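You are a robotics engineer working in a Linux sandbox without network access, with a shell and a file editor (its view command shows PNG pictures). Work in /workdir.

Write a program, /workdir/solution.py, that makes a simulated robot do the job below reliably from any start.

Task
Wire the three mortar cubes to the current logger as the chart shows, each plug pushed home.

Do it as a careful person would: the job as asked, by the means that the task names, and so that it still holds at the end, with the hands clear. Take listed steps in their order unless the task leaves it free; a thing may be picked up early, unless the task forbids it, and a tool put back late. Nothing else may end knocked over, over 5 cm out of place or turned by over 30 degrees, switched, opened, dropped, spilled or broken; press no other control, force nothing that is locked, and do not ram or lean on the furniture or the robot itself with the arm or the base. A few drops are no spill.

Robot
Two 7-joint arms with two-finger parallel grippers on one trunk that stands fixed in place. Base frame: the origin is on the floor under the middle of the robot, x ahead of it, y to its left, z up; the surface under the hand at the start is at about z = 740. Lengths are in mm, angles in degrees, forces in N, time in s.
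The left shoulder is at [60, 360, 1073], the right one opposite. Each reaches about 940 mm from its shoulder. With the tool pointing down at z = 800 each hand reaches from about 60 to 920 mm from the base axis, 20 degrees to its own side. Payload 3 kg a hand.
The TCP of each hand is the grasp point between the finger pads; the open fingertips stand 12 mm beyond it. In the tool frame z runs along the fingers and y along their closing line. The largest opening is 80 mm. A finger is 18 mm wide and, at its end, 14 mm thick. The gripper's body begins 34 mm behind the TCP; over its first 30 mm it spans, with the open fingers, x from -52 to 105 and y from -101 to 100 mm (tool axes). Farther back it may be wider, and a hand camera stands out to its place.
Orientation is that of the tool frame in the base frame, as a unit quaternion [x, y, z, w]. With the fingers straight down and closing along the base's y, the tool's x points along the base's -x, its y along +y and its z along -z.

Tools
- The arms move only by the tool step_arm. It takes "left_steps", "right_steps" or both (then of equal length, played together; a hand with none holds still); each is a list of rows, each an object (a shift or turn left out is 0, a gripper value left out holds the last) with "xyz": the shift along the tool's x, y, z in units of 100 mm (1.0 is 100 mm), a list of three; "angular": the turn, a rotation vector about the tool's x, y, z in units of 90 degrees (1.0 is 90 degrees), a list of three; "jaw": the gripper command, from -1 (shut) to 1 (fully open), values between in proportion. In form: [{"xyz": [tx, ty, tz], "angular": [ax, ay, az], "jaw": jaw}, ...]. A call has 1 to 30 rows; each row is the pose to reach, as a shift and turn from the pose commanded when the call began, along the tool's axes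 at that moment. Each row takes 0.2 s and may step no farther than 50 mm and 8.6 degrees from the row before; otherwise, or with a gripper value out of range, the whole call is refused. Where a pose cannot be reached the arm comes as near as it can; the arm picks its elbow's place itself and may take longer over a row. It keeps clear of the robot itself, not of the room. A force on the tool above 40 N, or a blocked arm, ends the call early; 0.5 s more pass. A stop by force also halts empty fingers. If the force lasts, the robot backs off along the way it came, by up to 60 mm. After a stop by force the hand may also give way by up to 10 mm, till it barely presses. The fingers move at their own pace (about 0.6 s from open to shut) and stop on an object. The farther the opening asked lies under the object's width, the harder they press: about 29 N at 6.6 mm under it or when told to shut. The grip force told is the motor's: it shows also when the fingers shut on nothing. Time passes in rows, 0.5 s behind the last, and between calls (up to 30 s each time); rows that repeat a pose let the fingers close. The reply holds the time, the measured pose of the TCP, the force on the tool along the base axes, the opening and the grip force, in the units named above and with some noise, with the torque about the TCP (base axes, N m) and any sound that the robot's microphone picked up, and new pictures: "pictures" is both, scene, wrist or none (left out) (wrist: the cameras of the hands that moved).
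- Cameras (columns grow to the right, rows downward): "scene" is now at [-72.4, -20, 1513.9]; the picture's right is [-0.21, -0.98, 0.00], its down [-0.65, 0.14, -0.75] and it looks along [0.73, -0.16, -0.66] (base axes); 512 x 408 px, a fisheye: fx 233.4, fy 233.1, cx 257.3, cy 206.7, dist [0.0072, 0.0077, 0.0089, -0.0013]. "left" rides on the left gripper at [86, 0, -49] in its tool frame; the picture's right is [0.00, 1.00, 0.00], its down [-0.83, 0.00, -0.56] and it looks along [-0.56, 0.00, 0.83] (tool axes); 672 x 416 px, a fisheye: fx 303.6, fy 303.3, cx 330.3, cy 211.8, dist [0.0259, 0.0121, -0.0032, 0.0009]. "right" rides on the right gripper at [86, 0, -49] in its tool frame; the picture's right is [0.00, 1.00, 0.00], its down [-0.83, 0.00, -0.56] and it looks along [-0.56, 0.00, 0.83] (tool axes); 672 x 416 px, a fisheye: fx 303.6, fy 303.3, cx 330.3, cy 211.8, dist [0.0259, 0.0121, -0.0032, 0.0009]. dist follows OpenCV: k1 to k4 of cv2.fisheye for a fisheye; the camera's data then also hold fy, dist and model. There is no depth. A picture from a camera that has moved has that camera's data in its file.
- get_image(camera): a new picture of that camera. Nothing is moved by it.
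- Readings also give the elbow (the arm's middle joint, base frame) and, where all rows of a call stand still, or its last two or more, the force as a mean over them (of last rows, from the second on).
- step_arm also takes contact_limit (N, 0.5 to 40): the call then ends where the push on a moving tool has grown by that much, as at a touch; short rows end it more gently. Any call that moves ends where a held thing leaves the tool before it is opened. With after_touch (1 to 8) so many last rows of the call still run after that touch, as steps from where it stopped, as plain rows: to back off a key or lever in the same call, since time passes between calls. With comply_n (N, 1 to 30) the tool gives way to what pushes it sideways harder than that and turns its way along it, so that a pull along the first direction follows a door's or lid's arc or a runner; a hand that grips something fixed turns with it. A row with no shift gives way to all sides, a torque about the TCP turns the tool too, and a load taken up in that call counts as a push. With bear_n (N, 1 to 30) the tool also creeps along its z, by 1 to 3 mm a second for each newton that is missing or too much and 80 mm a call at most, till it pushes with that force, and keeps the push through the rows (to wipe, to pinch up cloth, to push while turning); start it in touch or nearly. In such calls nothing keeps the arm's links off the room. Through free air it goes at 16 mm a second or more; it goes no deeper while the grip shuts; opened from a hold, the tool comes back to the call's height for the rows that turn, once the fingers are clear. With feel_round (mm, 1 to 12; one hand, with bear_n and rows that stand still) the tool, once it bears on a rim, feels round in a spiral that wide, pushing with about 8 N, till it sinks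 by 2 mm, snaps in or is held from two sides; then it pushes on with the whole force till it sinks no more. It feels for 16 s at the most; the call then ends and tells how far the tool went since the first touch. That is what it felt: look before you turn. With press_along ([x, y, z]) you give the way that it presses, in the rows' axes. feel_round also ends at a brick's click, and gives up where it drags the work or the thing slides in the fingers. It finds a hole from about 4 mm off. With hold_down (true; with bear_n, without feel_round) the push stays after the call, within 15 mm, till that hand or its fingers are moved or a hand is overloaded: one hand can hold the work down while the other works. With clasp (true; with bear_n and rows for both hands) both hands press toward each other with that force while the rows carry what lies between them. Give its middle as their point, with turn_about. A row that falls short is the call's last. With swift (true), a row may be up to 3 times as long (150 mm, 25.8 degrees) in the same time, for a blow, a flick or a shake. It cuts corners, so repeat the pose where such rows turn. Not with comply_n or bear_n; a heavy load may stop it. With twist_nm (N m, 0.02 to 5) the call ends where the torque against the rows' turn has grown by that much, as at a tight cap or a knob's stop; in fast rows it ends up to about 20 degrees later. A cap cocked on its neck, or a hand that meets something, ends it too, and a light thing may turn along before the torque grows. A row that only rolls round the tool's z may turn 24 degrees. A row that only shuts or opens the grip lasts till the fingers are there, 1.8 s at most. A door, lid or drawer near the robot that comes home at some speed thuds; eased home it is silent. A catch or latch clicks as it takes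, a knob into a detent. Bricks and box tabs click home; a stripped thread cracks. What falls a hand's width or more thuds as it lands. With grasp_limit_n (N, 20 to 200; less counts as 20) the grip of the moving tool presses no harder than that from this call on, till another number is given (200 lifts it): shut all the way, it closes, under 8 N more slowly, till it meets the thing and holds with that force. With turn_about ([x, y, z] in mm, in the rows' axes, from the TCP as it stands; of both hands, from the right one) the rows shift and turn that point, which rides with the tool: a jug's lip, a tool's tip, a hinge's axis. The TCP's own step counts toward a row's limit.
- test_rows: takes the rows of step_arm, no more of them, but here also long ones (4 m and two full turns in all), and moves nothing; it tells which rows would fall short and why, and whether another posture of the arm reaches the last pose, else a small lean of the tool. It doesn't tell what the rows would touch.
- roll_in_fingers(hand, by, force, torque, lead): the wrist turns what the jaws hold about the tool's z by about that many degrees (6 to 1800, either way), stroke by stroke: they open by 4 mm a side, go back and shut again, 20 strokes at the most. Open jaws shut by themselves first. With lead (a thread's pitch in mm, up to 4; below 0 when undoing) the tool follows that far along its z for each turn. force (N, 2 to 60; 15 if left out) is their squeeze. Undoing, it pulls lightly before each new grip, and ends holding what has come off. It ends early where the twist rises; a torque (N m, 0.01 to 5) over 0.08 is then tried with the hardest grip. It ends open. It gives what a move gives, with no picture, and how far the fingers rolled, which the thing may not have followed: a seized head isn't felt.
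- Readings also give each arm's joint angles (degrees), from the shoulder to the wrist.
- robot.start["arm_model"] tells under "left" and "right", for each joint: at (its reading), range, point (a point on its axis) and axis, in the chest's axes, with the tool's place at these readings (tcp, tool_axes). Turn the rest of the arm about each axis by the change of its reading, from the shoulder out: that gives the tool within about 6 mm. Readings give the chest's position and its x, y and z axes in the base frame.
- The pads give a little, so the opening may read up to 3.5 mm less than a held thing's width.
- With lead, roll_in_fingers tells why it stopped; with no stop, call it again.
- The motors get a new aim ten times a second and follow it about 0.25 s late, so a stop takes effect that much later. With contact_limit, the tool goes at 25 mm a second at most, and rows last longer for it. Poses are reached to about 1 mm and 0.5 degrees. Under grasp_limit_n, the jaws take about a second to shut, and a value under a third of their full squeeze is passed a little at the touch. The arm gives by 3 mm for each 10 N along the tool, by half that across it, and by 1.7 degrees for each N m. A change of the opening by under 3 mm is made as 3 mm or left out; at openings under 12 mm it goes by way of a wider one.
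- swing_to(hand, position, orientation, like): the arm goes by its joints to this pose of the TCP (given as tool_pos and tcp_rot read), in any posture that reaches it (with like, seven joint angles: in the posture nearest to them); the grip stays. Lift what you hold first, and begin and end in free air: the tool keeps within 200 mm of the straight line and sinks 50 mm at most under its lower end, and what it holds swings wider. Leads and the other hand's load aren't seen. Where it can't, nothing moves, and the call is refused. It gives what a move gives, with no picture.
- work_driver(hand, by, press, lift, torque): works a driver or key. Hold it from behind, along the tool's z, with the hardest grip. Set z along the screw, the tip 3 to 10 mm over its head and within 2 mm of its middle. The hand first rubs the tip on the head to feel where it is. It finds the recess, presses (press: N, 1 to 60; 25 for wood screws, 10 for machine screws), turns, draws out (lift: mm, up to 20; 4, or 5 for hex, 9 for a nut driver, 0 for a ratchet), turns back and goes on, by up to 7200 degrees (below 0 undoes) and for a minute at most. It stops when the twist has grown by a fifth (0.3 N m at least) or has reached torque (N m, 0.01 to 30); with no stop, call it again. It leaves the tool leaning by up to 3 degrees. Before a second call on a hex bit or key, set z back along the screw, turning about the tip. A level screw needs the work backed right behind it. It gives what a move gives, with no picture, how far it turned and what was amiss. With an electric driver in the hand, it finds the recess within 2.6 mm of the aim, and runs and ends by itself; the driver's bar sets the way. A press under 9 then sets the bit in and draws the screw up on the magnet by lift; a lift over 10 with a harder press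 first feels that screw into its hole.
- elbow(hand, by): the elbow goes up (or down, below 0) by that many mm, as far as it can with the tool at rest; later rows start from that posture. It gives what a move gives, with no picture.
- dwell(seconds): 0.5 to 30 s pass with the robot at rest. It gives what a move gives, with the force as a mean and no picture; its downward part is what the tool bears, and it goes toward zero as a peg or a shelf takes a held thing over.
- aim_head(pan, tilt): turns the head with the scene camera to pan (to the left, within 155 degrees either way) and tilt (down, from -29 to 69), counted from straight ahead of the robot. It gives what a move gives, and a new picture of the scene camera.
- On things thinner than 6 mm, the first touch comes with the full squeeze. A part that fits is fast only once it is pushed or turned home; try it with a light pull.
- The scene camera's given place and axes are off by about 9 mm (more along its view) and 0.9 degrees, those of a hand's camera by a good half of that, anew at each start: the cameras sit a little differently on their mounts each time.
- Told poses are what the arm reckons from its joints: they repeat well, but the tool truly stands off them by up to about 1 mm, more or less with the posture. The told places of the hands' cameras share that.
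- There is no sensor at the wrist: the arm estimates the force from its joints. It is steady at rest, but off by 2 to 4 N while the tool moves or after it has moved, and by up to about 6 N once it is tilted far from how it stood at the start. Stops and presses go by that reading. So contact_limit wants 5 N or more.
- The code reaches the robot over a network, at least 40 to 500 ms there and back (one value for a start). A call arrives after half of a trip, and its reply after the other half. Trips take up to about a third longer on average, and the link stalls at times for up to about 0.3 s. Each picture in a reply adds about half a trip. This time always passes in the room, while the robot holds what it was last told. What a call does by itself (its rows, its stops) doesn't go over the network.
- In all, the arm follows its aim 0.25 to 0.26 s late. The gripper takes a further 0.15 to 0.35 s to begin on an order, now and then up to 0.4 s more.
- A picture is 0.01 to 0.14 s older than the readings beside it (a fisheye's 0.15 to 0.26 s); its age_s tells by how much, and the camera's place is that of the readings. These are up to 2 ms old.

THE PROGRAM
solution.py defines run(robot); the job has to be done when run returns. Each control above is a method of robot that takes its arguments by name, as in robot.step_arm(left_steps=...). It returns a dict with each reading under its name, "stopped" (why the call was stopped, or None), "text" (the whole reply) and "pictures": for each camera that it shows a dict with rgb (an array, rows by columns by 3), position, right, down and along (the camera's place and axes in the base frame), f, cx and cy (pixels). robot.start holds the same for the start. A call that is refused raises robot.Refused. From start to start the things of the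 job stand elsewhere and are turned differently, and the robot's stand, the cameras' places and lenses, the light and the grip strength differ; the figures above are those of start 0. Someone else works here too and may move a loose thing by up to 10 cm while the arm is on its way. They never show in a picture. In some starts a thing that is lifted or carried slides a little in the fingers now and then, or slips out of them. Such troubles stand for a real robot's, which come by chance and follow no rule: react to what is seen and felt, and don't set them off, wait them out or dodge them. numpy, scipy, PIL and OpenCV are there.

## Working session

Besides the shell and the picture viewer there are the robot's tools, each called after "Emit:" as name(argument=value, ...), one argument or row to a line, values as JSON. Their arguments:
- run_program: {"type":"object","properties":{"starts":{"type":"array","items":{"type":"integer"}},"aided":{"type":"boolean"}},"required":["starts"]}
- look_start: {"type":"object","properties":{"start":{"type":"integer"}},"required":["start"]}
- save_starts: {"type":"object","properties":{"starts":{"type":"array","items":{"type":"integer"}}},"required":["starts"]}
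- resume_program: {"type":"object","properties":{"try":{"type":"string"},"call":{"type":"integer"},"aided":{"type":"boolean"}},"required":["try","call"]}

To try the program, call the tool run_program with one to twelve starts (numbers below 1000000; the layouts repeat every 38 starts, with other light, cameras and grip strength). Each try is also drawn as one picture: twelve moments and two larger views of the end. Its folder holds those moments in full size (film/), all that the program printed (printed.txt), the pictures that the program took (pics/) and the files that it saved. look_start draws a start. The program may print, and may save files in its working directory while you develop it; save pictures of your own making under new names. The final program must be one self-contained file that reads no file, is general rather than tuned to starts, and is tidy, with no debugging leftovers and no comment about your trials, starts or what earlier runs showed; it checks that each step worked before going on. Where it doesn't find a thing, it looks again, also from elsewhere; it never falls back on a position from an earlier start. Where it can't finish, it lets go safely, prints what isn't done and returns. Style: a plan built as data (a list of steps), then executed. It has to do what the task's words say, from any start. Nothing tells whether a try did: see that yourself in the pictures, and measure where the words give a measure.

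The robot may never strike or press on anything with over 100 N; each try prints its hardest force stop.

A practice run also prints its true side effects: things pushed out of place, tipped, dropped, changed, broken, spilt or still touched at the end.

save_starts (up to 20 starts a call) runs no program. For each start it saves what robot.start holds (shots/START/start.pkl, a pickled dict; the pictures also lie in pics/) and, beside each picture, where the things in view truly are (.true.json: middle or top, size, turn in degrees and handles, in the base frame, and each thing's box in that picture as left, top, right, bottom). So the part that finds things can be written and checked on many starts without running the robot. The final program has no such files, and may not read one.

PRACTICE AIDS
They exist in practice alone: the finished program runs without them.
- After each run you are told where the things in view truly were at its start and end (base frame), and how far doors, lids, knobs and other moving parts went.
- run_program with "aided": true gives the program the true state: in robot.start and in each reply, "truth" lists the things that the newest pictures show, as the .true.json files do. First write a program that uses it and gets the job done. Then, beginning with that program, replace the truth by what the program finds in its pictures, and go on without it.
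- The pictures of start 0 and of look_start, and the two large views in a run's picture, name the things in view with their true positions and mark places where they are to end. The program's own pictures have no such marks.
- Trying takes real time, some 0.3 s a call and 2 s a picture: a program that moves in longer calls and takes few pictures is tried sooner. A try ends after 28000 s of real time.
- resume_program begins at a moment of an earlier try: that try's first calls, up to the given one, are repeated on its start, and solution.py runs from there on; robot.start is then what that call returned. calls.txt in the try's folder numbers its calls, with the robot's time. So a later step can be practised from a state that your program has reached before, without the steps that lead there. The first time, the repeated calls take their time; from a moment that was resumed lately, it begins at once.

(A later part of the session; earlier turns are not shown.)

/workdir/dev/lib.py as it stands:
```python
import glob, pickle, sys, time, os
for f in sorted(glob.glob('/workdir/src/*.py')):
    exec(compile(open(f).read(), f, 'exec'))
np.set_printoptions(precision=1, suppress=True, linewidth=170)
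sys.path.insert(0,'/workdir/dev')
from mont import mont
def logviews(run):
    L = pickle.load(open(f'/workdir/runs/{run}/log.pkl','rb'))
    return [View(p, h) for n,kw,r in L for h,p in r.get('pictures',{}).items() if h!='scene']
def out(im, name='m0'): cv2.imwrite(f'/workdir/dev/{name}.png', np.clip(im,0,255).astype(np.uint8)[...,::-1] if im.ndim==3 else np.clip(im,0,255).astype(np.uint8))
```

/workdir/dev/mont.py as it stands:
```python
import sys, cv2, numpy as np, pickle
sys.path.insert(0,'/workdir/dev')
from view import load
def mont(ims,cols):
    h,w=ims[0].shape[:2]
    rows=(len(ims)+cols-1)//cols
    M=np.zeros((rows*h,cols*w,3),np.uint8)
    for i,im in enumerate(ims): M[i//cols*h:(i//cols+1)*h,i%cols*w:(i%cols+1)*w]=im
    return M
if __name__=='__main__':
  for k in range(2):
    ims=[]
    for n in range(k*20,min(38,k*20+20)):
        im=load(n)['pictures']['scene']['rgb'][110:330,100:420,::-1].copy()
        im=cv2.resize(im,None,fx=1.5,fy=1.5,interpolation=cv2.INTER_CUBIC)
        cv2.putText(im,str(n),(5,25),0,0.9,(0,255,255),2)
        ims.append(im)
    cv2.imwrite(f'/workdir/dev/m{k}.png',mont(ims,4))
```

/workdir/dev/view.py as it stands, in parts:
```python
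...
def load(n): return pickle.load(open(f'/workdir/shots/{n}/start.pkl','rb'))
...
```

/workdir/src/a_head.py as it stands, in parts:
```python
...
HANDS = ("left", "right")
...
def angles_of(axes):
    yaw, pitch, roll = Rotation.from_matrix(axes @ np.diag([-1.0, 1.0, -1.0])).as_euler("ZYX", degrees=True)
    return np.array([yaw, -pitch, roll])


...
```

Emit:
run_program(
  starts=[0,5,7,10],
  aided=true,
)

```text
start 0: the program crashed; ended at 795 s after 316 calls; force stops 2, the hardest at 67 N; side effects: none; picture: runs/009_start0/film.png
truly, at the start (base frame, mm): red lead middle [423.0, 198.0, 742.0]; red plug middle [421.0, 4.0, 746.0], turned 6.0 degrees; red plug middle [461.0, 8.0, 746.0], turned 6.0 degrees; black lead middle [524.0, 205.0, 742.0]; black plug middle [515.0, 12.0, 746.0], turned 3.0 degrees; black plug middle [555.0, 14.0, 746.0], turned 3.0 degrees; red lead middle [624.0, 194.0, 742.0]; red plug middle [610.0, 11.0, 746.0], turned -14.0 degrees; red plug middle [648.0, 1.0, 746.0], turned -14.0 degrees; black lead middle [537.0, -249.0, 742.0]; black plug middle [520.0, -56.0, 746.0], turned -1.0 degrees; black plug middle [560.0, -56.0, 746.0], turned 0.0 degrees; red lead middle [512.0, -339.0, 743.0]; red plug middle [509.0, -145.0, 746.0], turned -5.0 degrees; red plug middle [549.0, -149.0, 746.0], turned -5.0 degrees; black lead middle [598.0, -373.0, 742.0]
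truly, at the end (base frame, mm): red lead middle [422.0, 201.0, 742.0]; red plug middle [429.0, 12.0, 746.0], turned 8.0 degrees; red plug middle [471.0, 9.0, 746.0], turned 5.0 degrees; black lead middle [541.0, 63.0, 760.0]; black plug middle [705.0, -96.0, 780.0], turned 171.0 degrees; black plug middle [705.0, 252.0, 800.0], turned 90.0 degrees; red lead middle [565.0, 20.0, 759.0]; red plug middle [705.0, -146.0, 780.0], turned 84.0 degrees; red plug middle [705.0, 168.0, 800.0], turned 90.0 degrees; black lead middle [562.0, -84.0, 757.0]; black plug middle [705.0, 124.0, 800.0], turned 32.0 degrees; black plug middle [705.0, -190.0, 780.0], turned -90.0 degrees; red lead middle [529.0, -291.0, 751.0]; red plug middle [705.0, -269.0, 800.0], turned 91.0 degrees; red plug middle [497.0, -81.0, 747.0], turned -52.0 degrees; black lead middle [535.0, -164.0, 756.0]
Traceback (most recent call last):
  File "solution.py", line 1159, in run
    job.wire(lead, sockets)
    ~~~~~~~~^^^^^^^^^^^^^^^
  File "solution.py", line 1125, in wire
    self.plug_in(end, *socket)
    ~~~~~~~~~~~~^^^^^^^^^^^^^^
  File "solution.py", line 1101, in plug_in
    tip = self.take(hand, end, grip)
  File "solution.py", line 956, in take
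    above = self.set_down(hand, grip)
  File "solution.py", line 941, in set_down
    rig.move(hand, grip.position - 4 * UP, step=2.5, contact_limit=5)
    ~~~~~~~~^^^^^^^^^^^^^^^^^^^^^^^^^^^^^^^^^^^^^^^^^^^^^^^^^^^^^^^^^
  File "solution.py", line 218, in move
    return self.go({hand: [(position, angles)]}, **options)
           ~~~~~~~^^^^^^^^^^^^^^^^^^^^^^^^^^^^^^^^^^^^^^^^^
  File "solution.py", line 210, in go
    reply = self.call("step_arm", pictures=pictures, **rows, **options)
  File "solution.py", line 1176, in _logged
    r = _call(self, name, **kw)
  File "solution.py", line 134, in call
    reply = getattr(self.robot, name)(**arguments)
Refused: row 1 steps farther than a row can; nothing moved

start 5: the program crashed; ended at 413 s after 183 calls; force stops 0; side effects: none; picture: runs/009_start5/film.png
truly, at the start (base frame, mm): red lead middle [411.0, 235.0, 742.0]; red plug middle [401.0, 42.0, 746.0], turned 3.0 degrees; red plug middle [441.0, 44.0, 746.0], turned 3.0 degrees; black lead middle [580.0, 232.0, 742.0]; black plug middle [502.0, 55.0, 746.0], turned -17.0 degrees; black plug middle [540.0, 42.0, 746.0], turned -17.0 degrees; red lead middle [668.0, 284.0, 785.0]; red plug middle [597.0, 131.0, 746.0], turned -30.0 degrees; red plug middle [631.0, 110.0, 746.0], turned -26.0 degrees; black lead middle [425.0, -305.0, 742.0]; black plug middle [399.0, -113.0, 746.0], turned 2.0 degrees; black plug middle [439.0, -112.0, 746.0], turned 2.0 degrees; red lead middle [616.0, -316.0, 742.0]; red plug middle [510.0, -155.0, 746.0], turned 28.0 degrees; red plug middle [545.0, -136.0, 746.0], turned 28.0 degrees; black lead middle [640.0, -230.0, 743.0]
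truly, at the end (base frame, mm): red lead middle [411.0, 235.0, 742.0]; red plug middle [401.0, 42.0, 746.0], turned 3.0 degrees; red plug middle [441.0, 44.0, 746.0], turned 3.0 degrees; black lead middle [572.0, 232.0, 742.0]; black plug middle [499.0, 56.0, 746.0], turned 175.0 degrees; black plug middle [548.0, 39.0, 746.0], turned -15.0 degrees; red lead middle [548.0, 25.0, 761.0]; red plug middle [705.0, -105.0, 780.0], turned -102.0 degrees; red plug middle [705.0, 217.0, 800.0], turned 90.0 degrees; black lead middle [425.0, -305.0, 742.0]; black plug middle [399.0, -113.0, 746.0], turned 2.0 degrees; black plug middle [439.0, -112.0, 746.0], turned 2.0 degrees; red lead middle [615.0, -317.0, 742.0]; red plug middle [509.0, -155.0, 746.0], turned 23.0 degrees; red plug middle [547.0, -135.0, 746.0], turned -155.0 degrees; black lead middle [603.0, -140.0, 763.0]
Traceback (most recent call last):
  File "solution.py", line 1159, in run
    job.wire(lead, sockets)
    ~~~~~~~~^^^^^^^^^^^^^^^
  File "solution.py", line 1125, in wire
    self.plug_in(end, *socket)
    ~~~~~~~~~~~~^^^^^^^^^^^^^^
  File "solution.py", line 1101, in plug_in
    tip = self.take(hand, end, grip)
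  File "solution.py", line 956, in take
    above = self.set_down(hand, grip)
  File "solution.py", line 941, in set_down
    rig.move(hand, grip.position - 4 * UP, step=2.5, contact_limit=5)
    ~~~~~~~~^^^^^^^^^^^^^^^^^^^^^^^^^^^^^^^^^^^^^^^^^^^^^^^^^^^^^^^^^
  File "solution.py", line 218, in move
    return self.go({hand: [(position, angles)]}, **options)
           ~~~~~~~^^^^^^^^^^^^^^^^^^^^^^^^^^^^^^^^^^^^^^^^^
  File "solution.py", line 210, in go
    reply = self.call("step_arm", pictures=pictures, **rows, **options)
  File "solution.py", line 1176, in _logged
    r = _call(self, name, **kw)
  File "solution.py", line 134, in call
    reply = getattr(self.robot, name)(**arguments)
Refused: row 1 steps farther than a row can; nothing moved

start 7: the program ran to its end; ended at 241 s after 94 calls; force stops 1, the hardest at 251 N; side effects: none; picture: runs/009_start7/film.png
truly, at the start (base frame, mm): red lead middle [502.0, 194.0, 742.0]; red plug middle [525.0, 2.0, 746.0], turned 14.0 degrees; red plug middle [564.0, 11.0, 746.0], turned 13.0 degrees; black lead middle [677.0, 182.0, 742.0]; black plug middle [606.0, 2.0, 746.0], turned -15.0 degrees; black plug middle [644.0, -9.0, 746.0], turned -15.0 degrees; red lead middle [730.0, 153.0, 743.0]; red plug middle [719.0, -30.0, 746.0], turned -14.0 degrees; red plug middle [757.0, -40.0, 746.0], turned -13.0 degrees; black lead middle [437.0, -222.0, 638.0]; black plug middle [519.0, -127.0, 746.0], turned 139.0 degrees; black plug middle [541.0, -157.0, 746.0], turned 141.0 degrees; red lead middle [639.0, -412.0, 742.0]; red plug middle [597.0, -223.0, 746.0], turned 7.0 degrees; red plug middle [636.0, -218.0, 746.0], turned 7.0 degrees; black lead middle [723.0, -324.0,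 742.0]
truly, at the end (base frame, mm): red lead middle [502.0, 194.0, 742.0]; red plug middle [525.0, 2.0, 746.0], turned 14.0 degrees; red plug middle [564.0, 11.0, 746.0], turned 13.0 degrees; black lead middle [672.0, 182.0, 742.0]; black plug middle [607.0, 2.0, 746.0], turned -4.0 degrees; black plug middle [651.0, -11.0, 746.0], turned -10.0 degrees; red lead middle [705.0, 19.0, 748.0]; red plug middle [805.0, -150.0, 780.0], turned 111.0 degrees; red plug middle [756.0, -43.0, 746.0], turned -44.0 degrees; black lead middle [437.0, -222.0, 638.0]; black plug middle [519.0, -127.0, 746.0], turned 139.0 degrees; black plug middle [541.0, -157.0, 746.0], turned 141.0 degrees; red lead middle [639.0, -412.0, 742.0]; red plug middle [597.0, -223.0, 746.0], turned 7.0 degrees; red plug middle [636.0, -218.0, 746.0], turned 7.0 degrees; black lead middle [723.0, -324.0, 742.0]
not done: a plug lies where it cannot be taken 1

start 10: the program crashed; ended at 210 s after 79 calls; force stops 1, the hardest at 142 N; side effects: none; picture: runs/009_start10/film.png
truly, at the start (base frame, mm): red lead middle [471.0, 226.0, 742.0]; red plug middle [394.0, 49.0, 746.0], turned -17.0 degrees; red plug middle [432.0, 37.0, 746.0], turned -13.0 degrees; black lead middle [385.0, 128.0, 743.0]; black plug middle [414.0, -57.0, 746.0], turned 13.0 degrees; black plug middle [453.0, -47.0, 746.0], turned 13.0 degrees; red lead middle [564.0, 152.0, 742.0]; red plug middle [509.0, -34.0, 746.0], turned -10.0 degrees; red plug middle [548.0, -41.0, 746.0], turned -10.0 degrees; black lead middle [441.0, -323.0, 742.0]; black plug middle [388.0, -137.0, 746.0], turned 10.0 degrees; black plug middle [427.0, -130.0, 746.0], turned 10.0 degrees; red lead middle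 [535.0, -433.0, 742.0]; red plug middle [476.0, -249.0, 746.0], turned 12.0 degrees; red plug middle [515.0, -241.0, 746.0], turned 17.0 degrees; black lead middle [565.0, -301.0, 744.0]
truly, at the end (base frame, mm): red lead middle [471.0, 226.0, 742.0]; red plug middle [394.0, 49.0, 746.0], turned -17.0 degrees; red plug middle [432.0, 37.0, 746.0], turned -13.0 degrees; black lead middle [385.0, 128.0, 743.0]; black plug middle [414.0, -57.0, 746.0], turned 13.0 degrees; black plug middle [453.0, -47.0, 746.0], turned 13.0 degrees; red lead middle [564.0, 152.0, 742.0]; red plug middle [509.0, -34.0, 746.0], turned -10.0 degrees; red plug middle [548.0, -41.0, 746.0], turned -10.0 degrees; black lead middle [441.0, -323.0, 742.0]; black plug middle [388.0, -137.0, 746.0], turned 10.0 degrees; black plug middle [427.0, -130.0, 746.0], turned 10.0 degrees; red lead middle [535.0, -433.0, 742.0]; red plug middle [476.0, -249.0, 746.0], turned 12.0 degrees; red plug middle [515.0, -241.0, 746.0], turned 12.0 degrees; black lead middle [558.0, -304.0, 744.0]
Traceback (most recent call last):
  File "solution.py", line 1159, in run
    job.wire(lead, sockets)
    ~~~~~~~~^^^^^^^^^^^^^^^
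  File "solution.py", line 1125, in wire
    self.plug_in(end, *socket)
    ~~~~~~~~~~~~^^^^^^^^^^^^^^
  File "solution.py", line 1101, in plug_in
    tip = self.take(hand, end, grip)
  File "solution.py", line 956, in take
    above = self.set_down(hand, grip)
  File "solution.py", line 941, in set_down
    rig.move(hand, grip.position - 4 * UP, step=2.5, contact_limit=5)
    ~~~~~~~~^^^^^^^^^^^^^^^^^^^^^^^^^^^^^^^^^^^^^^^^^^^^^^^^^^^^^^^^^
  File "solution.py", line 218, in move
    return self.go({hand: [(position, angles)]}, **options)
           ~~~~~~~^^^^^^^^^^^^^^^^^^^^^^^^^^^^^^^^^^^^^^^^^
  File "solution.py", line 210, in go
    reply = self.call("step_arm", pictures=pictures, **rows, **options)
  File "solution.py", line 1176, in _logged
    r = _call(self, name, **kw)
  File "solution.py", line 134, in call
    reply = getattr(self.robot, name)(**arguments)
Refused: row 1 steps farther than a row can; nothing moved
```

```bash
cd /workdir; cut -c1-230 runs/009_start0/notes.txt | sed 's/np.float64//g; s/stopped in row//; s/; the commanded.*//'
```

```text
logger [690.7 -77.  779.1] 1.2
cube A [661.3 267.5 798.1] 1.7
cube B [696.6 151.4 798.4] -3.2
cube C [ 673.  -298.3  800.5] 3.0
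seat cube A left moved 49.6 slid 51.4 [711.9 272.3 798.1] 0.2 0
seat cube C right moved 37.5 slid 38.4 [ 709.8 -291.4  800.5] 0.5 0
seat logger right moved 20.8 slid 23.5 [712.2 -75.4 779.1] 0.2 0
seat cube B left moved 13.7 slid 18.1 [712.3 144.9 798.4] 0.1 0
plug red 2 [611.6  18.6 745.5] -106 seen True -> logger 4 t 105.9 call 39
 inspect 0.95 off [3.6 0.5 0. ] 0.5
 options []
 rake [643.2  40.4 745.5] 20.0 touch 0.5 way 45
plug red 2 [580.8  19.  745.5] -104 seen True -> logger 4 t 126.6 call 49
 inspect 0.93 off [-1.4  0.4  0. ] 0.0
 options [((2.4), 'right', 10.0), ((2.41), 'right', 10.0)]
 draw out 30 touch 0.5 width 2.3
 lay down [489.6 -26.4 745.5] -104.31012331571944 1.34
plug red 2 [483.1 -56.1 745.5] -110 seen True -> logger 4 t 165.4 call 63
 inspect 0.92 off [-0.   0.3  0. ] -0.5
 options [((0.0), 'right', 10.0), ((0.03), 'right', 16.0)]
 hover 0.96 [-2.7  1.1  0. ] 0.5
 touch 0.6 rise 0.0 opening 22.0
 width 10.1
 stand-off {0, 1, 2, 4} [1.2 0.3 0. ] 1.2 w 10.1 F [-0.3 -1.5  1.4] None
 feel 4 [16.1 -0.4  0.3] [ 0.5 -1.3 -0.4] snap [17.7, 0.4, 1.1] [-1.8 -0.9 -0.3] 10.1  10 (right hand): it sank and bears again, or is held from two sides
plug red 3 [655.2   5.8 745.5] -128 seen True -> cube B 0 t 213.1 call 80
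 inspect 0.84 off [ 0.6 -2.   0. ] 1.0
 options []
 draw out 122 touch 0.4 width 2.7
 lay down [480.9  60.7 745.5] -7.457082583347983 1.14
plug red 3 [631.8  38.9 745.5] -22 seen True -> cube B 0 t 243.5 call 93
 inspect 0.95 off [-0.5 -1.2  0. ] 0.0
 options [((0.0), 'left', 10.0), ((0.03), 'left', 16.0)]
 hover 0.99 [0.9 0.8 0. ] 0.0
 touch 0.6 rise 0.0 opening 22.0
 width 10.1
 stand-off set() [0. 0. 0.] 0.1 w 10.1 F [-0.9  0.6 -0.5] None
 feel 4 [18.5  0.6  0.1] [-0.3 -1.6  0.2] snap [17.5, 0.5, 1.1] [-3.3  1.8 -0.2] 10.1  10 (left hand): it sank and bears again, or is held from two sides
plug black 10 [ 588.7 -189.5  745.5] 86 seen True -> logger 1 t 276.4 call 107
 inspect 0.77 off [2.9 2.3 0. ] 1.0
 options [((0.01), 'right', 10.0), ((0.04), 'right', 16.0)]
 hover 0.69 [0.3 4.  0. ] 1.5
 touch 0.8 rise 0.0 opening 22.0
 width 10.1
 stand-off {1, 3, 5} [ 3.6 -0.3  0. ] 1.0 w 10.1 F [-1.1 -1.4  0.9] None
 feel 4 [17.7  0.4  0.5] [-1.  -1.6 -0.5] snap [7.2, 0.8, 0.2] [-2.  -1.5 -0.2] 10.1  10 (right hand): it sank and bears again, or is held from two sides
plug black 11 [ 630.2 -189.9  745.5] 98 seen True -> cube C 1 t 315.0 call 122
 inspect 0.71 off [1.4 1.7 0. ] 1.0
 options []
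 rake [ 655.8 -209.9  745.5] 20.0 touch 0.8 way 51
plug black 11 [ 588.1 -187.1  745.5] 98 seen True -> cube C 1 t 337.8 call 132
 inspect 0.78 off [1.4 1.4 0. ] 1.0
 options [((0.01), 'right', 10.0), ((0.04), 'right', 16.0)]
 hover 0.78 [-0.5  2.2  0. ] -1.5
 touch 0.7 rise 0.0 opening 22.0
 width 10.1
 stand-off {1} [-1.3  0.2  0. ] 0.5 w 10.1 F [ 0.3 -1.9  0.2] None
 feel 4 [22.  -1.2 -0.8] [-0.3 -1.4 -0.2] snap [12.1, 0.1, -0.1] [-2.5 -2.4  0.5] 10.1  10 (right hand): it sank and bears again, or is held from two sides
plug black 8 [520.8 -65.9 745.5] 89 seen True -> cube B 1 t 376.8 call 147
 inspect 0.81 off [-0.7 -0.6  0. ] 0.5
 options [((0.36), 'left', 10.0), ((0.39), 'left', 10.0)]
 hover 0.71 [ 0.  -0.3  0. ] 0.5
 touch 4.9 rise 3.8 opening 22.0
 width 10.1
 stand-off {1} [-3.5 -0.3  0. ] 0.1 w 10.1 F [-1.7  0.9  1.3] None
 feel 4 [24.   0.8 -1.6] [-0.2 -4.6  0.9] snap [23.0, 0.6, 1.3] [-6.9  1.7  2.5] 10.1  10 (left hand): it sank and bears again, or is held from two sides
plug black 9 [565.5 -64.6 745.5] 118 seen True -> logger 5 t 413.4 call 162
 inspect 0.63 off [ 2.4 -1.1  0. ] 2.0
 options [((1.97), 'right', 10.0), ((2.0), 'right', 16.0)]
 draw out 156 touch 0.8 width 2.7
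 lay down [ 352.7 -201.2  745.5] 53.54460098349995 1.56
plug black 9 [ 506.5 -139.   745.5] 13 seen True -> logger 5 t 446.0 call 175
 inspect 0.57 off [0.7 1.1 0. ] 2.5
 options [((0.0), 'right', 10.0), ((0.03), 'right', 16.0)]
 hover 0.86 [-2.1  0.3  0. ] 0.5
 touch 1.0 rise 0.0 opening 22.0
 width 10.9
 stand-off {2, 3, 5} [-8.2 -1.3 -0. ] 1.1 w 10.9 F [ 0.2 -0.5  1.2] None
 feel 4 [24.2  0.9 -1.5] [-0.6 -2.5  0.7] snap [20.3, 0.6, 0.5] [-3.5 -1.3  0.1] 10.1  10 (right hand): it sank and bears again, or is held from two sides
plug black 6 [518.6  19.9 745.5] -93 seen True -> logger 3 t 484.1 call 189
 inspect 0.63 off [1.4 0.5 0. ] -1.0
 options [((2.43), 'right', 10.0), ((2.45), 'right', 10.0)]
 draw out 82 touch 0.7 width 2.3
 lay down [408.6  24.4 745.5] -84.00021509360813 1.35
plug black 6 [406.1 -54.7 745.5] -92 seen True -> logger 3 t 520.5 call 203
 inspect 0.77 off [ 0.4 -0.9  0. ] 0.0
 options [((0.0), 'right', 10.0), ((0.03), 'left', 10.0)]
 hover 0.84 [-2.1  0.   0. ] -0.5
 touch 0.6 rise 0.0 opening 22.0
 width 10.1
 stand-off {0, 3} [ 7.   3.1 -0. ] 1.1 w 10.1 F [ 0.1 -0.7  0.8] None
 feel 4 [16.1 -1.2  0.4] [-1.  -1.1 -0.2] snap [18.6, -0.7, 1.1] [-2.1 -3.   2.2] 10.1  10 (right hand): it sank and bears again, or is held from two sides
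plug black 7 [555.8  34.  745.5] -93 seen True -> cube A 1 t 561.4 call 218
 inspect 0.68 off [-0.6 -0.3  0. ] -2.5
 options [((1.07), 'left', 10.0), ((1.1), 'left', 16.0)]
 hover 0.8 [ 0.9 -0.3  0. ] 2.0
 touch 3.5 rise 3.8 opening 22.0
 width 10.1
 stand-off set() [0. 0. 0.] 0.2 w 10.1 F [-1.8 -0.5  1.3] None
 feel 4 [25.7  0.4 -2.4] [-0.3 -5.2  0. ] snap [25.4, 1.0, 1.9] [-3.9  0.7  1.8] 10.1  10 (left hand): it sank and bears again, or is held from two sides
plug red 5 [ 476.6 -176.4  745.5] 102 seen True -> cube C 0 t 599.3 call 233
 inspect 0.28 off [ 2.1 -8.4  0. ] 2.0
plug red 5 [ 476.7 -181.5  745.5] 104 seen True -> cube C 0 t 608.0 call 236
 inspect 0.34 off [ 2.9 -8.2  0. ] 0.5
 options [((0.04), 'right', 10.0), ((0.07), 'right', 16.0)]
 hover 0.25 [2.6 1.8 0. ] 1.5
 touch 1.0 rise 0.0 opening 22.0
 width 4.7
plug red 5 [ 478.2 -179.5  745.5] 104 seen True -> cube C 0 t 633.5 call 247
 inspect 0.39 off [-0.2  2.1  0. ] -3.0
 options [((0.0), 'right', 10.0), ((0.03), 'right', 16.0)]
 hover 0.54 [-0.3  1.4  0. ] 0.0
 touch 0.7 rise 0.0 opening 22.0
 width 3.9
plug red 5 [ 477.4 -175.1  745.5] 106 seen True -> cube C 0 t 659.2 call 258
 inspect 0.41 off [ 2.2 -4.4  0. ] 1.0
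 options [((0.0), 'right', 10.0), ((0.03), 'right', 16.0)]
 hover 0.58 [-3.3  1.1  0. ] -6.0
 touch 0.9 rise 0.0 opening 22.0
 width 4.3
plug red 5 [ 479.7 -181.7  745.5] 107 seen True -> cube C 0 t 685.1 call 269
 inspect 0.37 off [0.5 0.5 0. ] 2.0
 options [((0.0), 'right', 10.0), ((0.03), 'right', 16.0)]
 hover 0.39 [-6.3  1.   0. ] -5.5
 touch 0.8 rise 0.0 opening 22.0
 width 3.9
plug red 5 [ 479.9 -178.6  745.5] 107 seen True -> cube C 0 t 710.9 call 280
 inspect 0.61 off [-1.5  4.9  0. ] 2.5
 options [((0.0), 'right', 10.0), ((0.03), 'right', 16.0)]
 hover 0.41 [0.3 0.7 0. ] -6.5
 touch 0.9 rise 0.0 opening 22.0
 width 3.5
plug red 5 [450.4 -99.5 745.5] 126 seen True -> cube C 0 t 737.4 call 291
 inspect 0.89 off [-1.1  2.2  0. ] -1.0
 options [((0.0), 'right', 10.0), ((0.03), 'right', 16.0)]
 hover 0.84 [-0.6  2.2  0. ] -0.5
 touch 0.8 rise 0.0 opening 22.0
 width 10.1
 stand-off {0} [-0.4  0.3  0. ] 0.5 w 10.1 F [-0.1 -2.   2.2] None
 feel 4 [23.4 -1.2 -1.2] [-0.7 -1.6  0. ] snap [12.5, 0.2, -0.3] [-4.3 -0.9  1. ] 10.1  10 (right hand): it sank and bears again, or is held from two sides
plug red 4 [497.8 -89.5 745.5] 90 seen True -> logger 0 t 777.6 call 307
 inspect 0.83 off [-1.5 -3.   0. ] 1.5
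 options [((3.49), 'left', 10.0), ((3.52), 'right', 10.0)]
 hover 0.91 [-2.1 -1.3  0. ] 0.0
```

```bash
cd /workdir && for s in 5 7 10; do echo == $s; cut -c1-230 runs/009_start$s/notes.txt | sed 's/np.float64//g; s/stopped in row//; s/; the commanded.*//'; done
cat > dev/calls.py <<'E'
import sys,pickle,numpy as np
from lib import *
run=sys.argv[1]; L=pickle.load(open(f'/workdir/runs/{run}/log.pkl','rb'))
def line(i):
    n,kw,r=L[i]
    hs=[h for h in HANDS if h+'_steps' in kw]
    o={k:v for k,v in kw.items() if not k.endswith('_steps') and k not in('press_along','pictures')}
    s=f"{i+1} t={r.get('t')} {o if o else ''} "
    for h in hs:
        s+=f"{h[0]}[{len(kw[h+'_steps'])}] {np.array(r[h+'_tool_pos'])} {angles_of(Rotation.from_quat(r[h+'_tcp_rot']).as_matrix())} F{np.array(r[h+'_contact_force'])} w{r[h+'_gripper_width']} "
    extra=[l[:170] for l in r['text'].split('\n') if not l.startswith(('left_','right_','chest','head','t:','left joints','right joints','stops so','picture'))]
    return s+(' '.join(extra))
if len(sys.argv)>2:
    for i in range(int(sys.argv[2])-1,min(int(sys.argv[3]),len(L))): print(line(i))
else:
    for i,(n,kw,r) in enumerate(L):
        t=r['text']
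        if (r.get('stopped') and 'as much as was asked' not in r['stopped'] and 'feel_round' not in kw) or 'short' in t or ('heard' in r and 'feel_round' not in kw): print(line(i))
E
cd dev; for s in 0 5 7 10; do echo == $s; python3 calls.py 009_start$s; done
```

```text
== 5
logger [689.2 -28.2 778.2] -2.7
cube A [646.6 310.8 798.8] 11.1
cube B [709.4 195.7 798.2] 0.0
cube C [ 673.7 -258.6  798.8] -13.1
seat cube A left moved 60.9 slid 63.6 [704.9 331.7 798.8] 6.7 0
seat cube A left moved 3.7 slid 10.5 [708.5 340.7 798.8] 2.2 0
seat cube A left moved 2.1 slid 5.2 [710.4 345.1 798.8] 0.1 0
seat cube C right moved 32.6 slid 35.8 [ 703.6 -275.5  798.8] -9.3 0
seat cube C right moved 2.2 slid 5.2 [ 704.3 -280.3  798.8] -7.1 0
seat cube C right moved 2.5 slid 6.8 [ 706.5 -286.2  798.8] -4.6 0
seat cube C right moved 2.3 slid 6.9 [ 709.4 -291.7  798.8] -1.4 0
seat logger right moved 12.4 slid 17.9 [702.2 -32.1 778.2] -0.5 0
seat cube B left moved 1.3 slid 0.4 [709.7 195.7 798.2] 0.1 1
plug red 4 [599.9 138.  745.5] -120 seen True -> logger 4 t 149.5 call 69
 inspect 0.94 off [1.  0.1 0. ] 0.0
 options [((0.05), 'left', 10.0), ((0.08), 'right', 10.0)]
 hover 0.97 [0. 0. 0.] -0.5
 touch 0.5 rise 0.0 opening 17.0
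 width 10.1
 stand-off {0, 1, 2, 4} [-2.2 -0.7  0. ] -0.7 w 10.1 F [-0.3 -1.3 -0.4] None
 feel 4 [29.9 -1.  -0.4] [ 0.7 -3.9  1. ] snap [25.8, -2.0, 1.8] [-2.6 -1.3 -2.2] 10.1  10 (left hand): it sank and bears again, or is held from two sides
plug red 5 [640.3 116.6 745.5] -115 seen True -> cube B 0 t 186.7 call 86
 inspect 0.9 off [ 0.  -0.3  0. ] 0.0
 options []
 rake [674.6 136.2 745.5] 30.0 touch 0.1 way 75
plug red 5 [582.8 111.1 745.5] -120 seen True -> cube B 0 t 208.2 call 96
 inspect 0.94 off [ 1.8 -0.3  0. ] 0.0
 options [((0.37), 'left', 10.0), ((0.4), 'left', 10.0)]
 hover 0.92 [-1.5 -0.   0. ] -0.5
 touch 3.5 rise 3.8 opening 22.0
 width 10.1
 stand-off {0} [ 1.5 -0.1  0. ] 0.1 w 10.1 F [-1.  -1.6 -1.1] None
 feel 4 [25.8 -0.8 -4.3] [-0.1 -7.1  0.2] snap [17.4, -0.2, 0.0] [-3.2 -2.5  1.2] 10.1  10 (left hand): it sank and bears again, or is held from two sides
plug black 7 [596.9 -57.2 745.5] 109 seen True -> logger 1 t 247.7 call 112
 inspect 0.95 off [ 0.6 -0.1  0. ] 1.0
 options []
 rake [628.7 -78.  745.5] 20.0 touch 0.4 way 45
plug black 7 [563.2 -56.6 745.5] 109 seen True -> logger 1 t 268.4 call 122
 inspect 0.89 off [ 0.5 -0.1  0. ] -1.0
 options [((0.35), 'left', 10.0), ((0.37), 'left', 10.0)]
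 hover 0.84 [-0.6  0.3  0. ] 3.0
 touch 3.4 rise 3.8 opening 22.0
 width 10.1
 stand-off {1, 3, 5} [ 5.4 -0.7 -0. ] 1.1 w 10.1 F [-1.1 -0.6  0.4] None
 feel 4 [30.1 -0.3 -3.1] [ 0.5 -5.4  0.9] snap [29.4, 1.3, 0.3] [-1.9 -2.6 -2.1] 9.8  10 (left hand): it sank and bears again, or is held from two sides
plug black 6 [635.2 -41.6 745.5] 130 seen True -> cube C 1 t 306.1 call 137
 inspect 0.87 off [ 1.8 -0.   0. ] -0.5
 options []
 rake [680.7 -58.8 745.5] 30.0 touch 0.2 way 64
plug black 6 [585.4 -39.7 745.5] 140 seen True -> cube C 1 t 328.1 call 147
 inspect 0.91 off [0.8 1.  0. ] -0.5
 options []
 rake [637.9 -53.1 745.5] 20.0 touch 0.4 way 45
plug black 6 [556.3 -35.6 745.5] 146 seen True -> cube C 1 t 348.9 call 157
 inspect 0.88 off [0.9 0.3 0. ] 0.0
 options [((0.0), 'right', 10.0), ((0.03), 'right', 16.0)]
 hover 0.72 [0.9 0.3 0. ] -0.5
 touch 0.3 rise 0.0 opening 22.0
 width 10.5
 stand-off {1} [-0.   0.1  0. ] -1.4 w 10.1 F [ 0.1 -0.9  1. ] None
 feel 4 [20.3 -2.4 -0.5] [ 0.3 -2.2 -0.3] snap [14.3, -2.1, 0.5] [-1.4 -0.6 -1.3] 10.1  10 (right hand): it sank and bears again, or is held from two sides
plug red 1 [ 512.2 -162.4  745.5] 112 seen True -> logger 0 t 388.6 call 173
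 inspect 0.96 off [0.2 0.7 0. ] 0.5
 options [((0.1), 'left', 10.0), ((0.13), 'right', 10.0)]
 hover 0.94 [0.  0.8 0. ] 0.0
== 7
logger [788.7 -78.  778.4] 0.9
cube A [796.1 275.3 798.1] 10.8
cube B [775.2 154.4 798.4] -7.8
cube C [ 766.9 -316.2  799. ] 3.4
seat cube C right moved 43.2 slid 44.8 [ 809.8 -307.7  799. ] 0.5 0
seat cube B left moved 33.9 slid 39.5 [808.8 138.  798.4] -2.0 1
seat cube B left moved 1.8 slid 4.9 [811.1 134.2 798.4] 0.1 1
seat logger right moved 22.3 slid 23.5 [810.7 -77.1 778.4] 0.2 1
seat cube A left moved 9.3 slid 12.1 [805.  282.3 798.1] 8.6 1
seat cube A left moved 1.6 slid 7.0 [806.1 288.8 798.1] 5.6 1
seat cube A left moved 2.9 slid 8.8 [809.7 296.  798.1] 1.9 1
seat cube A left moved 0.8 slid 4.9 [811.9 299.9 798.1] 0.0 1
plug red 4 [719.5 -21.7 745.5] -104 seen True -> logger 4 t 159.0 call 64
 inspect 0.93 off [0.7 1.7 0. ] -0.5
 options []
 rake [748.2   1.2 745.5] 20.0 touch 0.0 way 45
plug red 4 [683.8 -21.6 745.5] -106 seen True -> logger 4 t 182.6 call 74
 inspect 0.92 off [ 0.1 -0.   0. ] 0.0
 options [((0.0), 'right', 10.0), ((0.03), 'right', 16.0)]
 hover 0.99 [-0.6  0.8  0. ] 0.5
 touch 0.2 rise 0.0 opening 22.0
 width 10.1
 stand-off {0, 1, 2, 4} [-0.7 -1.5  0. ] 0.4 w 10.1 F [-0.7 -1.3  3.4] None
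 feel 4 [18.8  0.4  0.8] [-0.1 -0.7 -0.2] snap [16.8, 0.4, 0.4] [-2.9 -0.7  2.2] 10.1  10 (right hand): it sank and bears again, or is held from two sides
plug red 5 [760.3 -34.8 745.5] -134 seen True -> cube B 0 t 224.4 call 89
 inspect 0.94 off [ 0.2 -3.2  0. ] -0.5
 options []
== 10
logger [629.7 -73.4 780. ] -1.9
cube A [616.5 263.4 800.9] 21.3
cube B [642.2 149.5 800.5] -3.9
cube C [ 652.7 -296.7  799.7] 2.2
seat cube A left moved 38.5 slid 41.4 [651.6 283.7 800.9] 18.8 0
seat cube A left moved 0.9 slid 6.0 [652.1 289.3 800.9] 16.6 0
seat cube A left moved 1.1 slid 6.8 [652.7 295.6 800.9] 14.1 0
seat cube A left moved 1.9 slid 7.8 [653.8 302.8 800.9] 10.9 0
seat logger right moved 31.7 slid 36.6 [662.4 -75.4 780. ] 0.0 0
seat cube B left moved 18.1 slid 23.0 [661.5 140.  800.5] 0.1 1
seat cube C right moved 8.3 slid 11.7 [ 662.8 -292.5  799.7] 0.0 1
plug black 8 [ 560.4 -131.1  745.5] 108 seen True -> logger 1 t 154.2 call 58
 inspect 0.87 off [ 1.2 -0.5  0. ] 0.5
 options []
 rake [ 591.8 -152.5  745.5] 20.0 touch 0.3 way 45
plug black 8 [ 527.9 -130.6  745.5] 109 seen True -> logger 1 t 178.7 call 68
 inspect 0.85 off [0.1 0.  0. ] 0.5
 options [((0.0), 'left', 10.0), ((0.03), 'right', 10.0)]
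 hover 0.88 [-0.4  2.2  0. ] -0.5
== 0
241 t=621.5 {'contact_limit': 5} r[9] [ 479.8 -188.7  754.4] [104.   10.1  -0. ] F[ 0.4 -1.6  1.8] w22.2 stopped in row 9 (right hand): the force on the tool passed its limit at 40 N (the readings are from after the stop); the commanded pose is now the measured one
288 t=729.6  r[5] [ 478.3 -177.3  754.4] [109.3  10.    0.4] F[ 0.5 -0.5  0.4] w16.0 stopped in row 1 (right hand): the force on the tool passed its limit at 67 N (the readings are from after the stop); the commanded pose is now the measured one
291 t=737.4  l[17] [595.   86.8 999.7] [  0.1 -18.2   0.1] F[ 0.6  2.9 -0.3] w80.0 r[17] [ 594.6 -233.4  999.8] [  0.1 -18.1   0. ] F[ 0.6  0.  -0.4] w79.6 heard: thud
309 t=782.1  l[6] [574.3 -44.1 928.7] [  0.1 -14.8  -0.5] F[-0.9  2.5 -0.4] w80.0 left hand out of reach, approached as far as the arm can: row 4 (row 4: joint 1 at its end (1 is at the shoulder); short by 12.0 mm and 0.0 degrees)
310 t=784.6  l[17] [534.7 -68.  917.8] [45.4 -2.6 -0.3] F[-0.6  0.7 -0.2] w17.6 left hand out of reach, approached as far as the arm can: row 7 (row 7: joint 1, 7 at its end (1 is at the shoulder); short by 6.0 mm and 4.0 degrees)
311 t=785.6  l[9] [533.2 -67.7 910.1] [45.2 -2.9 -0.3] F[-1.1  1.8  0.7] w17.6 left hand out of reach, approached as far as the arm can: row 1 (row 1: joint 1, 7 at its end (1 is at the shoulder); short by 10.0 mm and 0.0 degrees)
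312 t=787.3 {'contact_limit': 5} l[30] [531.7 -67.  901.1] [44.7 -3.3 -0.6] F[0.1 1.3 0.2] w17.6 left hand out of reach, approached as far as the arm can: row 5 (row 5: joint 1, 7 at its end (1 is at the shoulder); short by 4.0 mm and 0.0 degrees)
== 5
61 t=132.6  r[12] [ 483.6 -283.4  959.1] [ 0.2  2.4 -0.7] F[ 1.5 -0.3  0.6] w80.1 the right forearm leant on something, up to 67 N hardest press of base, trunk or arm so far: 34 N stopped in row 9 (right hand): the arm was blocked (forearm on something outside); the commanded pose is now the measured one
67 t=146.0  r[5] [ 467.9 -299.6  958.6] [ 1.8  1.8 -3. ] F[-0.2 -0.4  0.4] w80.1 the right forearm leant on something, up to 142 N hardest press of base, trunk or arm so far: 137 N stopped in row 3 (right hand): the arm was blocked; the commanded pose is now the measured one
70 t=152.4  r[8] [ 485.9 -336.9  999.9] [ 0.3 -8.4 -0.4] F[-0.4 -1.7 -1.1] w80.1 the right forearm leant on something, up to 98 N hardest press of base, trunk or arm so far: 137 N stopped in row 6 (right hand): the arm was blocked (forearm on something outside); the commanded pose is now the measured one
72 t=155.2  r[4] [ 484.3 -338.6  999.1] [ 0.5 -8.4 -1. ] F[ 1.4 -0.6  0.4] w80.1 the right forearm leant on something, up to 32 N hardest press of base, trunk or arm so far: 137 N stopped in row 2 (right hand): the arm was blocked (forearm on something outside); the commanded pose is now the measured one
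177 t=400.9  l[20] [ 506.6 -123.1  909.1] [106.2   9.5  -0. ] F[ 0.2 -0.8 -0.5] w17.1 left hand out of reach, approached as far as the arm can: row 16 (row 16: joint 7 at its end (1 is at the shoulder); short by 39.0 mm and 7.0 degrees) hardest press of base, trunk or arm so far: 137 N
178 t=401.8  l[8] [ 507.3 -126.1  896.2] [106.1   9.5  -0. ] F[-0.9 -0.2  0. ] w17.1 left hand out of reach, approached as far as the arm can: row 1 (row 1: joint 2, 7 at its end (1 is at the shoulder); short by 4.0 mm and 0.0 degrees) hardest press of base, trunk or arm so far: 137 N
179 t=404.2 {'contact_limit': 5} l[30] [ 507.7 -127.6  876.1] [105.7   9.4   0.1] F[-0.7 -1.   0.5] w17.1 left hand out of reach, approached as far as the arm can: row 9 (row 9: joint 2, 7 at its end (1 is at the shoulder); short by 4.0 mm and 1.0 degrees) hardest press of base, trunk or arm so far: 137 N
== 7
22 t=65.0 {'contact_limit': 23} l[30] [794.6 142.  804.3] [-7.7 23.7 -0.4] F[-5.2 -3.4  1.3] w9.4 stopped in row 4 (left hand): the force on the tool passed its limit at 251 N (the readings are from after the stop); the commanded pose is now the measured one
66 t=165.5  r[8] [758.5 -91.4 935. ] [  0.  -15.2   0. ] F[0.5 0.8 0.8] w79.7 right hand out of reach, approached as far as the arm can: row 5 (row 5: the arm is stretched; short by 10.0 mm and 0.0 degrees)
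76 t=190.2  r[7] [747.2 -47.8 915.9] [  0.  -14.4   0.4] F[-0.1 -0.9  0.1] w79.7 right hand out of reach, approached as far as the arm can: row 6 (row 6: the arm is stretched; short by 29.0 mm and 0.0 degrees)
91 t=231.5  r[8] [ 766.9 -128.6  948.1] [  0.3 -15.9   0.2] F[ 0.3 -2.  -0.9] w80.0 right hand out of reach, approached as far as the arm can: row 4 (row 4: the arm is stretched; short by 8.0 mm and 0.0 degrees)
== 10
47 t=127.4 {'contact_limit': 23} l[30] [647.1 146.8 808.2] [-3.8 24.3  0.4] F[-6.3  5.5 -0.1] w0.6 stopped in row 24 (left hand): the force on the tool passed its limit at 142 N (the readings are from after the stop); the commanded pose is now the measured one
72 t=193.8  l[19] [ 526.2 -117.7  904.6] [106.5   9.9   0.4] F[-2.1  0.7 -0.3] w22.6 left hand out of reach, approached as far as the arm can: row 15 (row 15: joint 7 at its end (1 is at the shoulder); short by 15.0 mm and 3.0 degrees)
73 t=196.0  l[8] [ 525.6 -120.4  879.6] [106.   10.    0.3] F[-1.4  0.8  0. ] w22.6 left hand out of reach, approached as far as the arm can: row 2 (row 2: joint 2, 7 at its end (1 is at the shoulder); short by 8.0 mm and 0.0 degrees)
74 t=198.7 {'contact_limit': 5} l[30] [ 525.2 -121.2  859.7] [106.   10.    0.3] F[-1.1  2.5  0.9] w22.6 left hand out of reach, approached as far as the arm can: row 9 (row 9: joint 2, 7 at its end (1 is at the shoulder); short by 3.0 mm and 0.0 degrees)
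```

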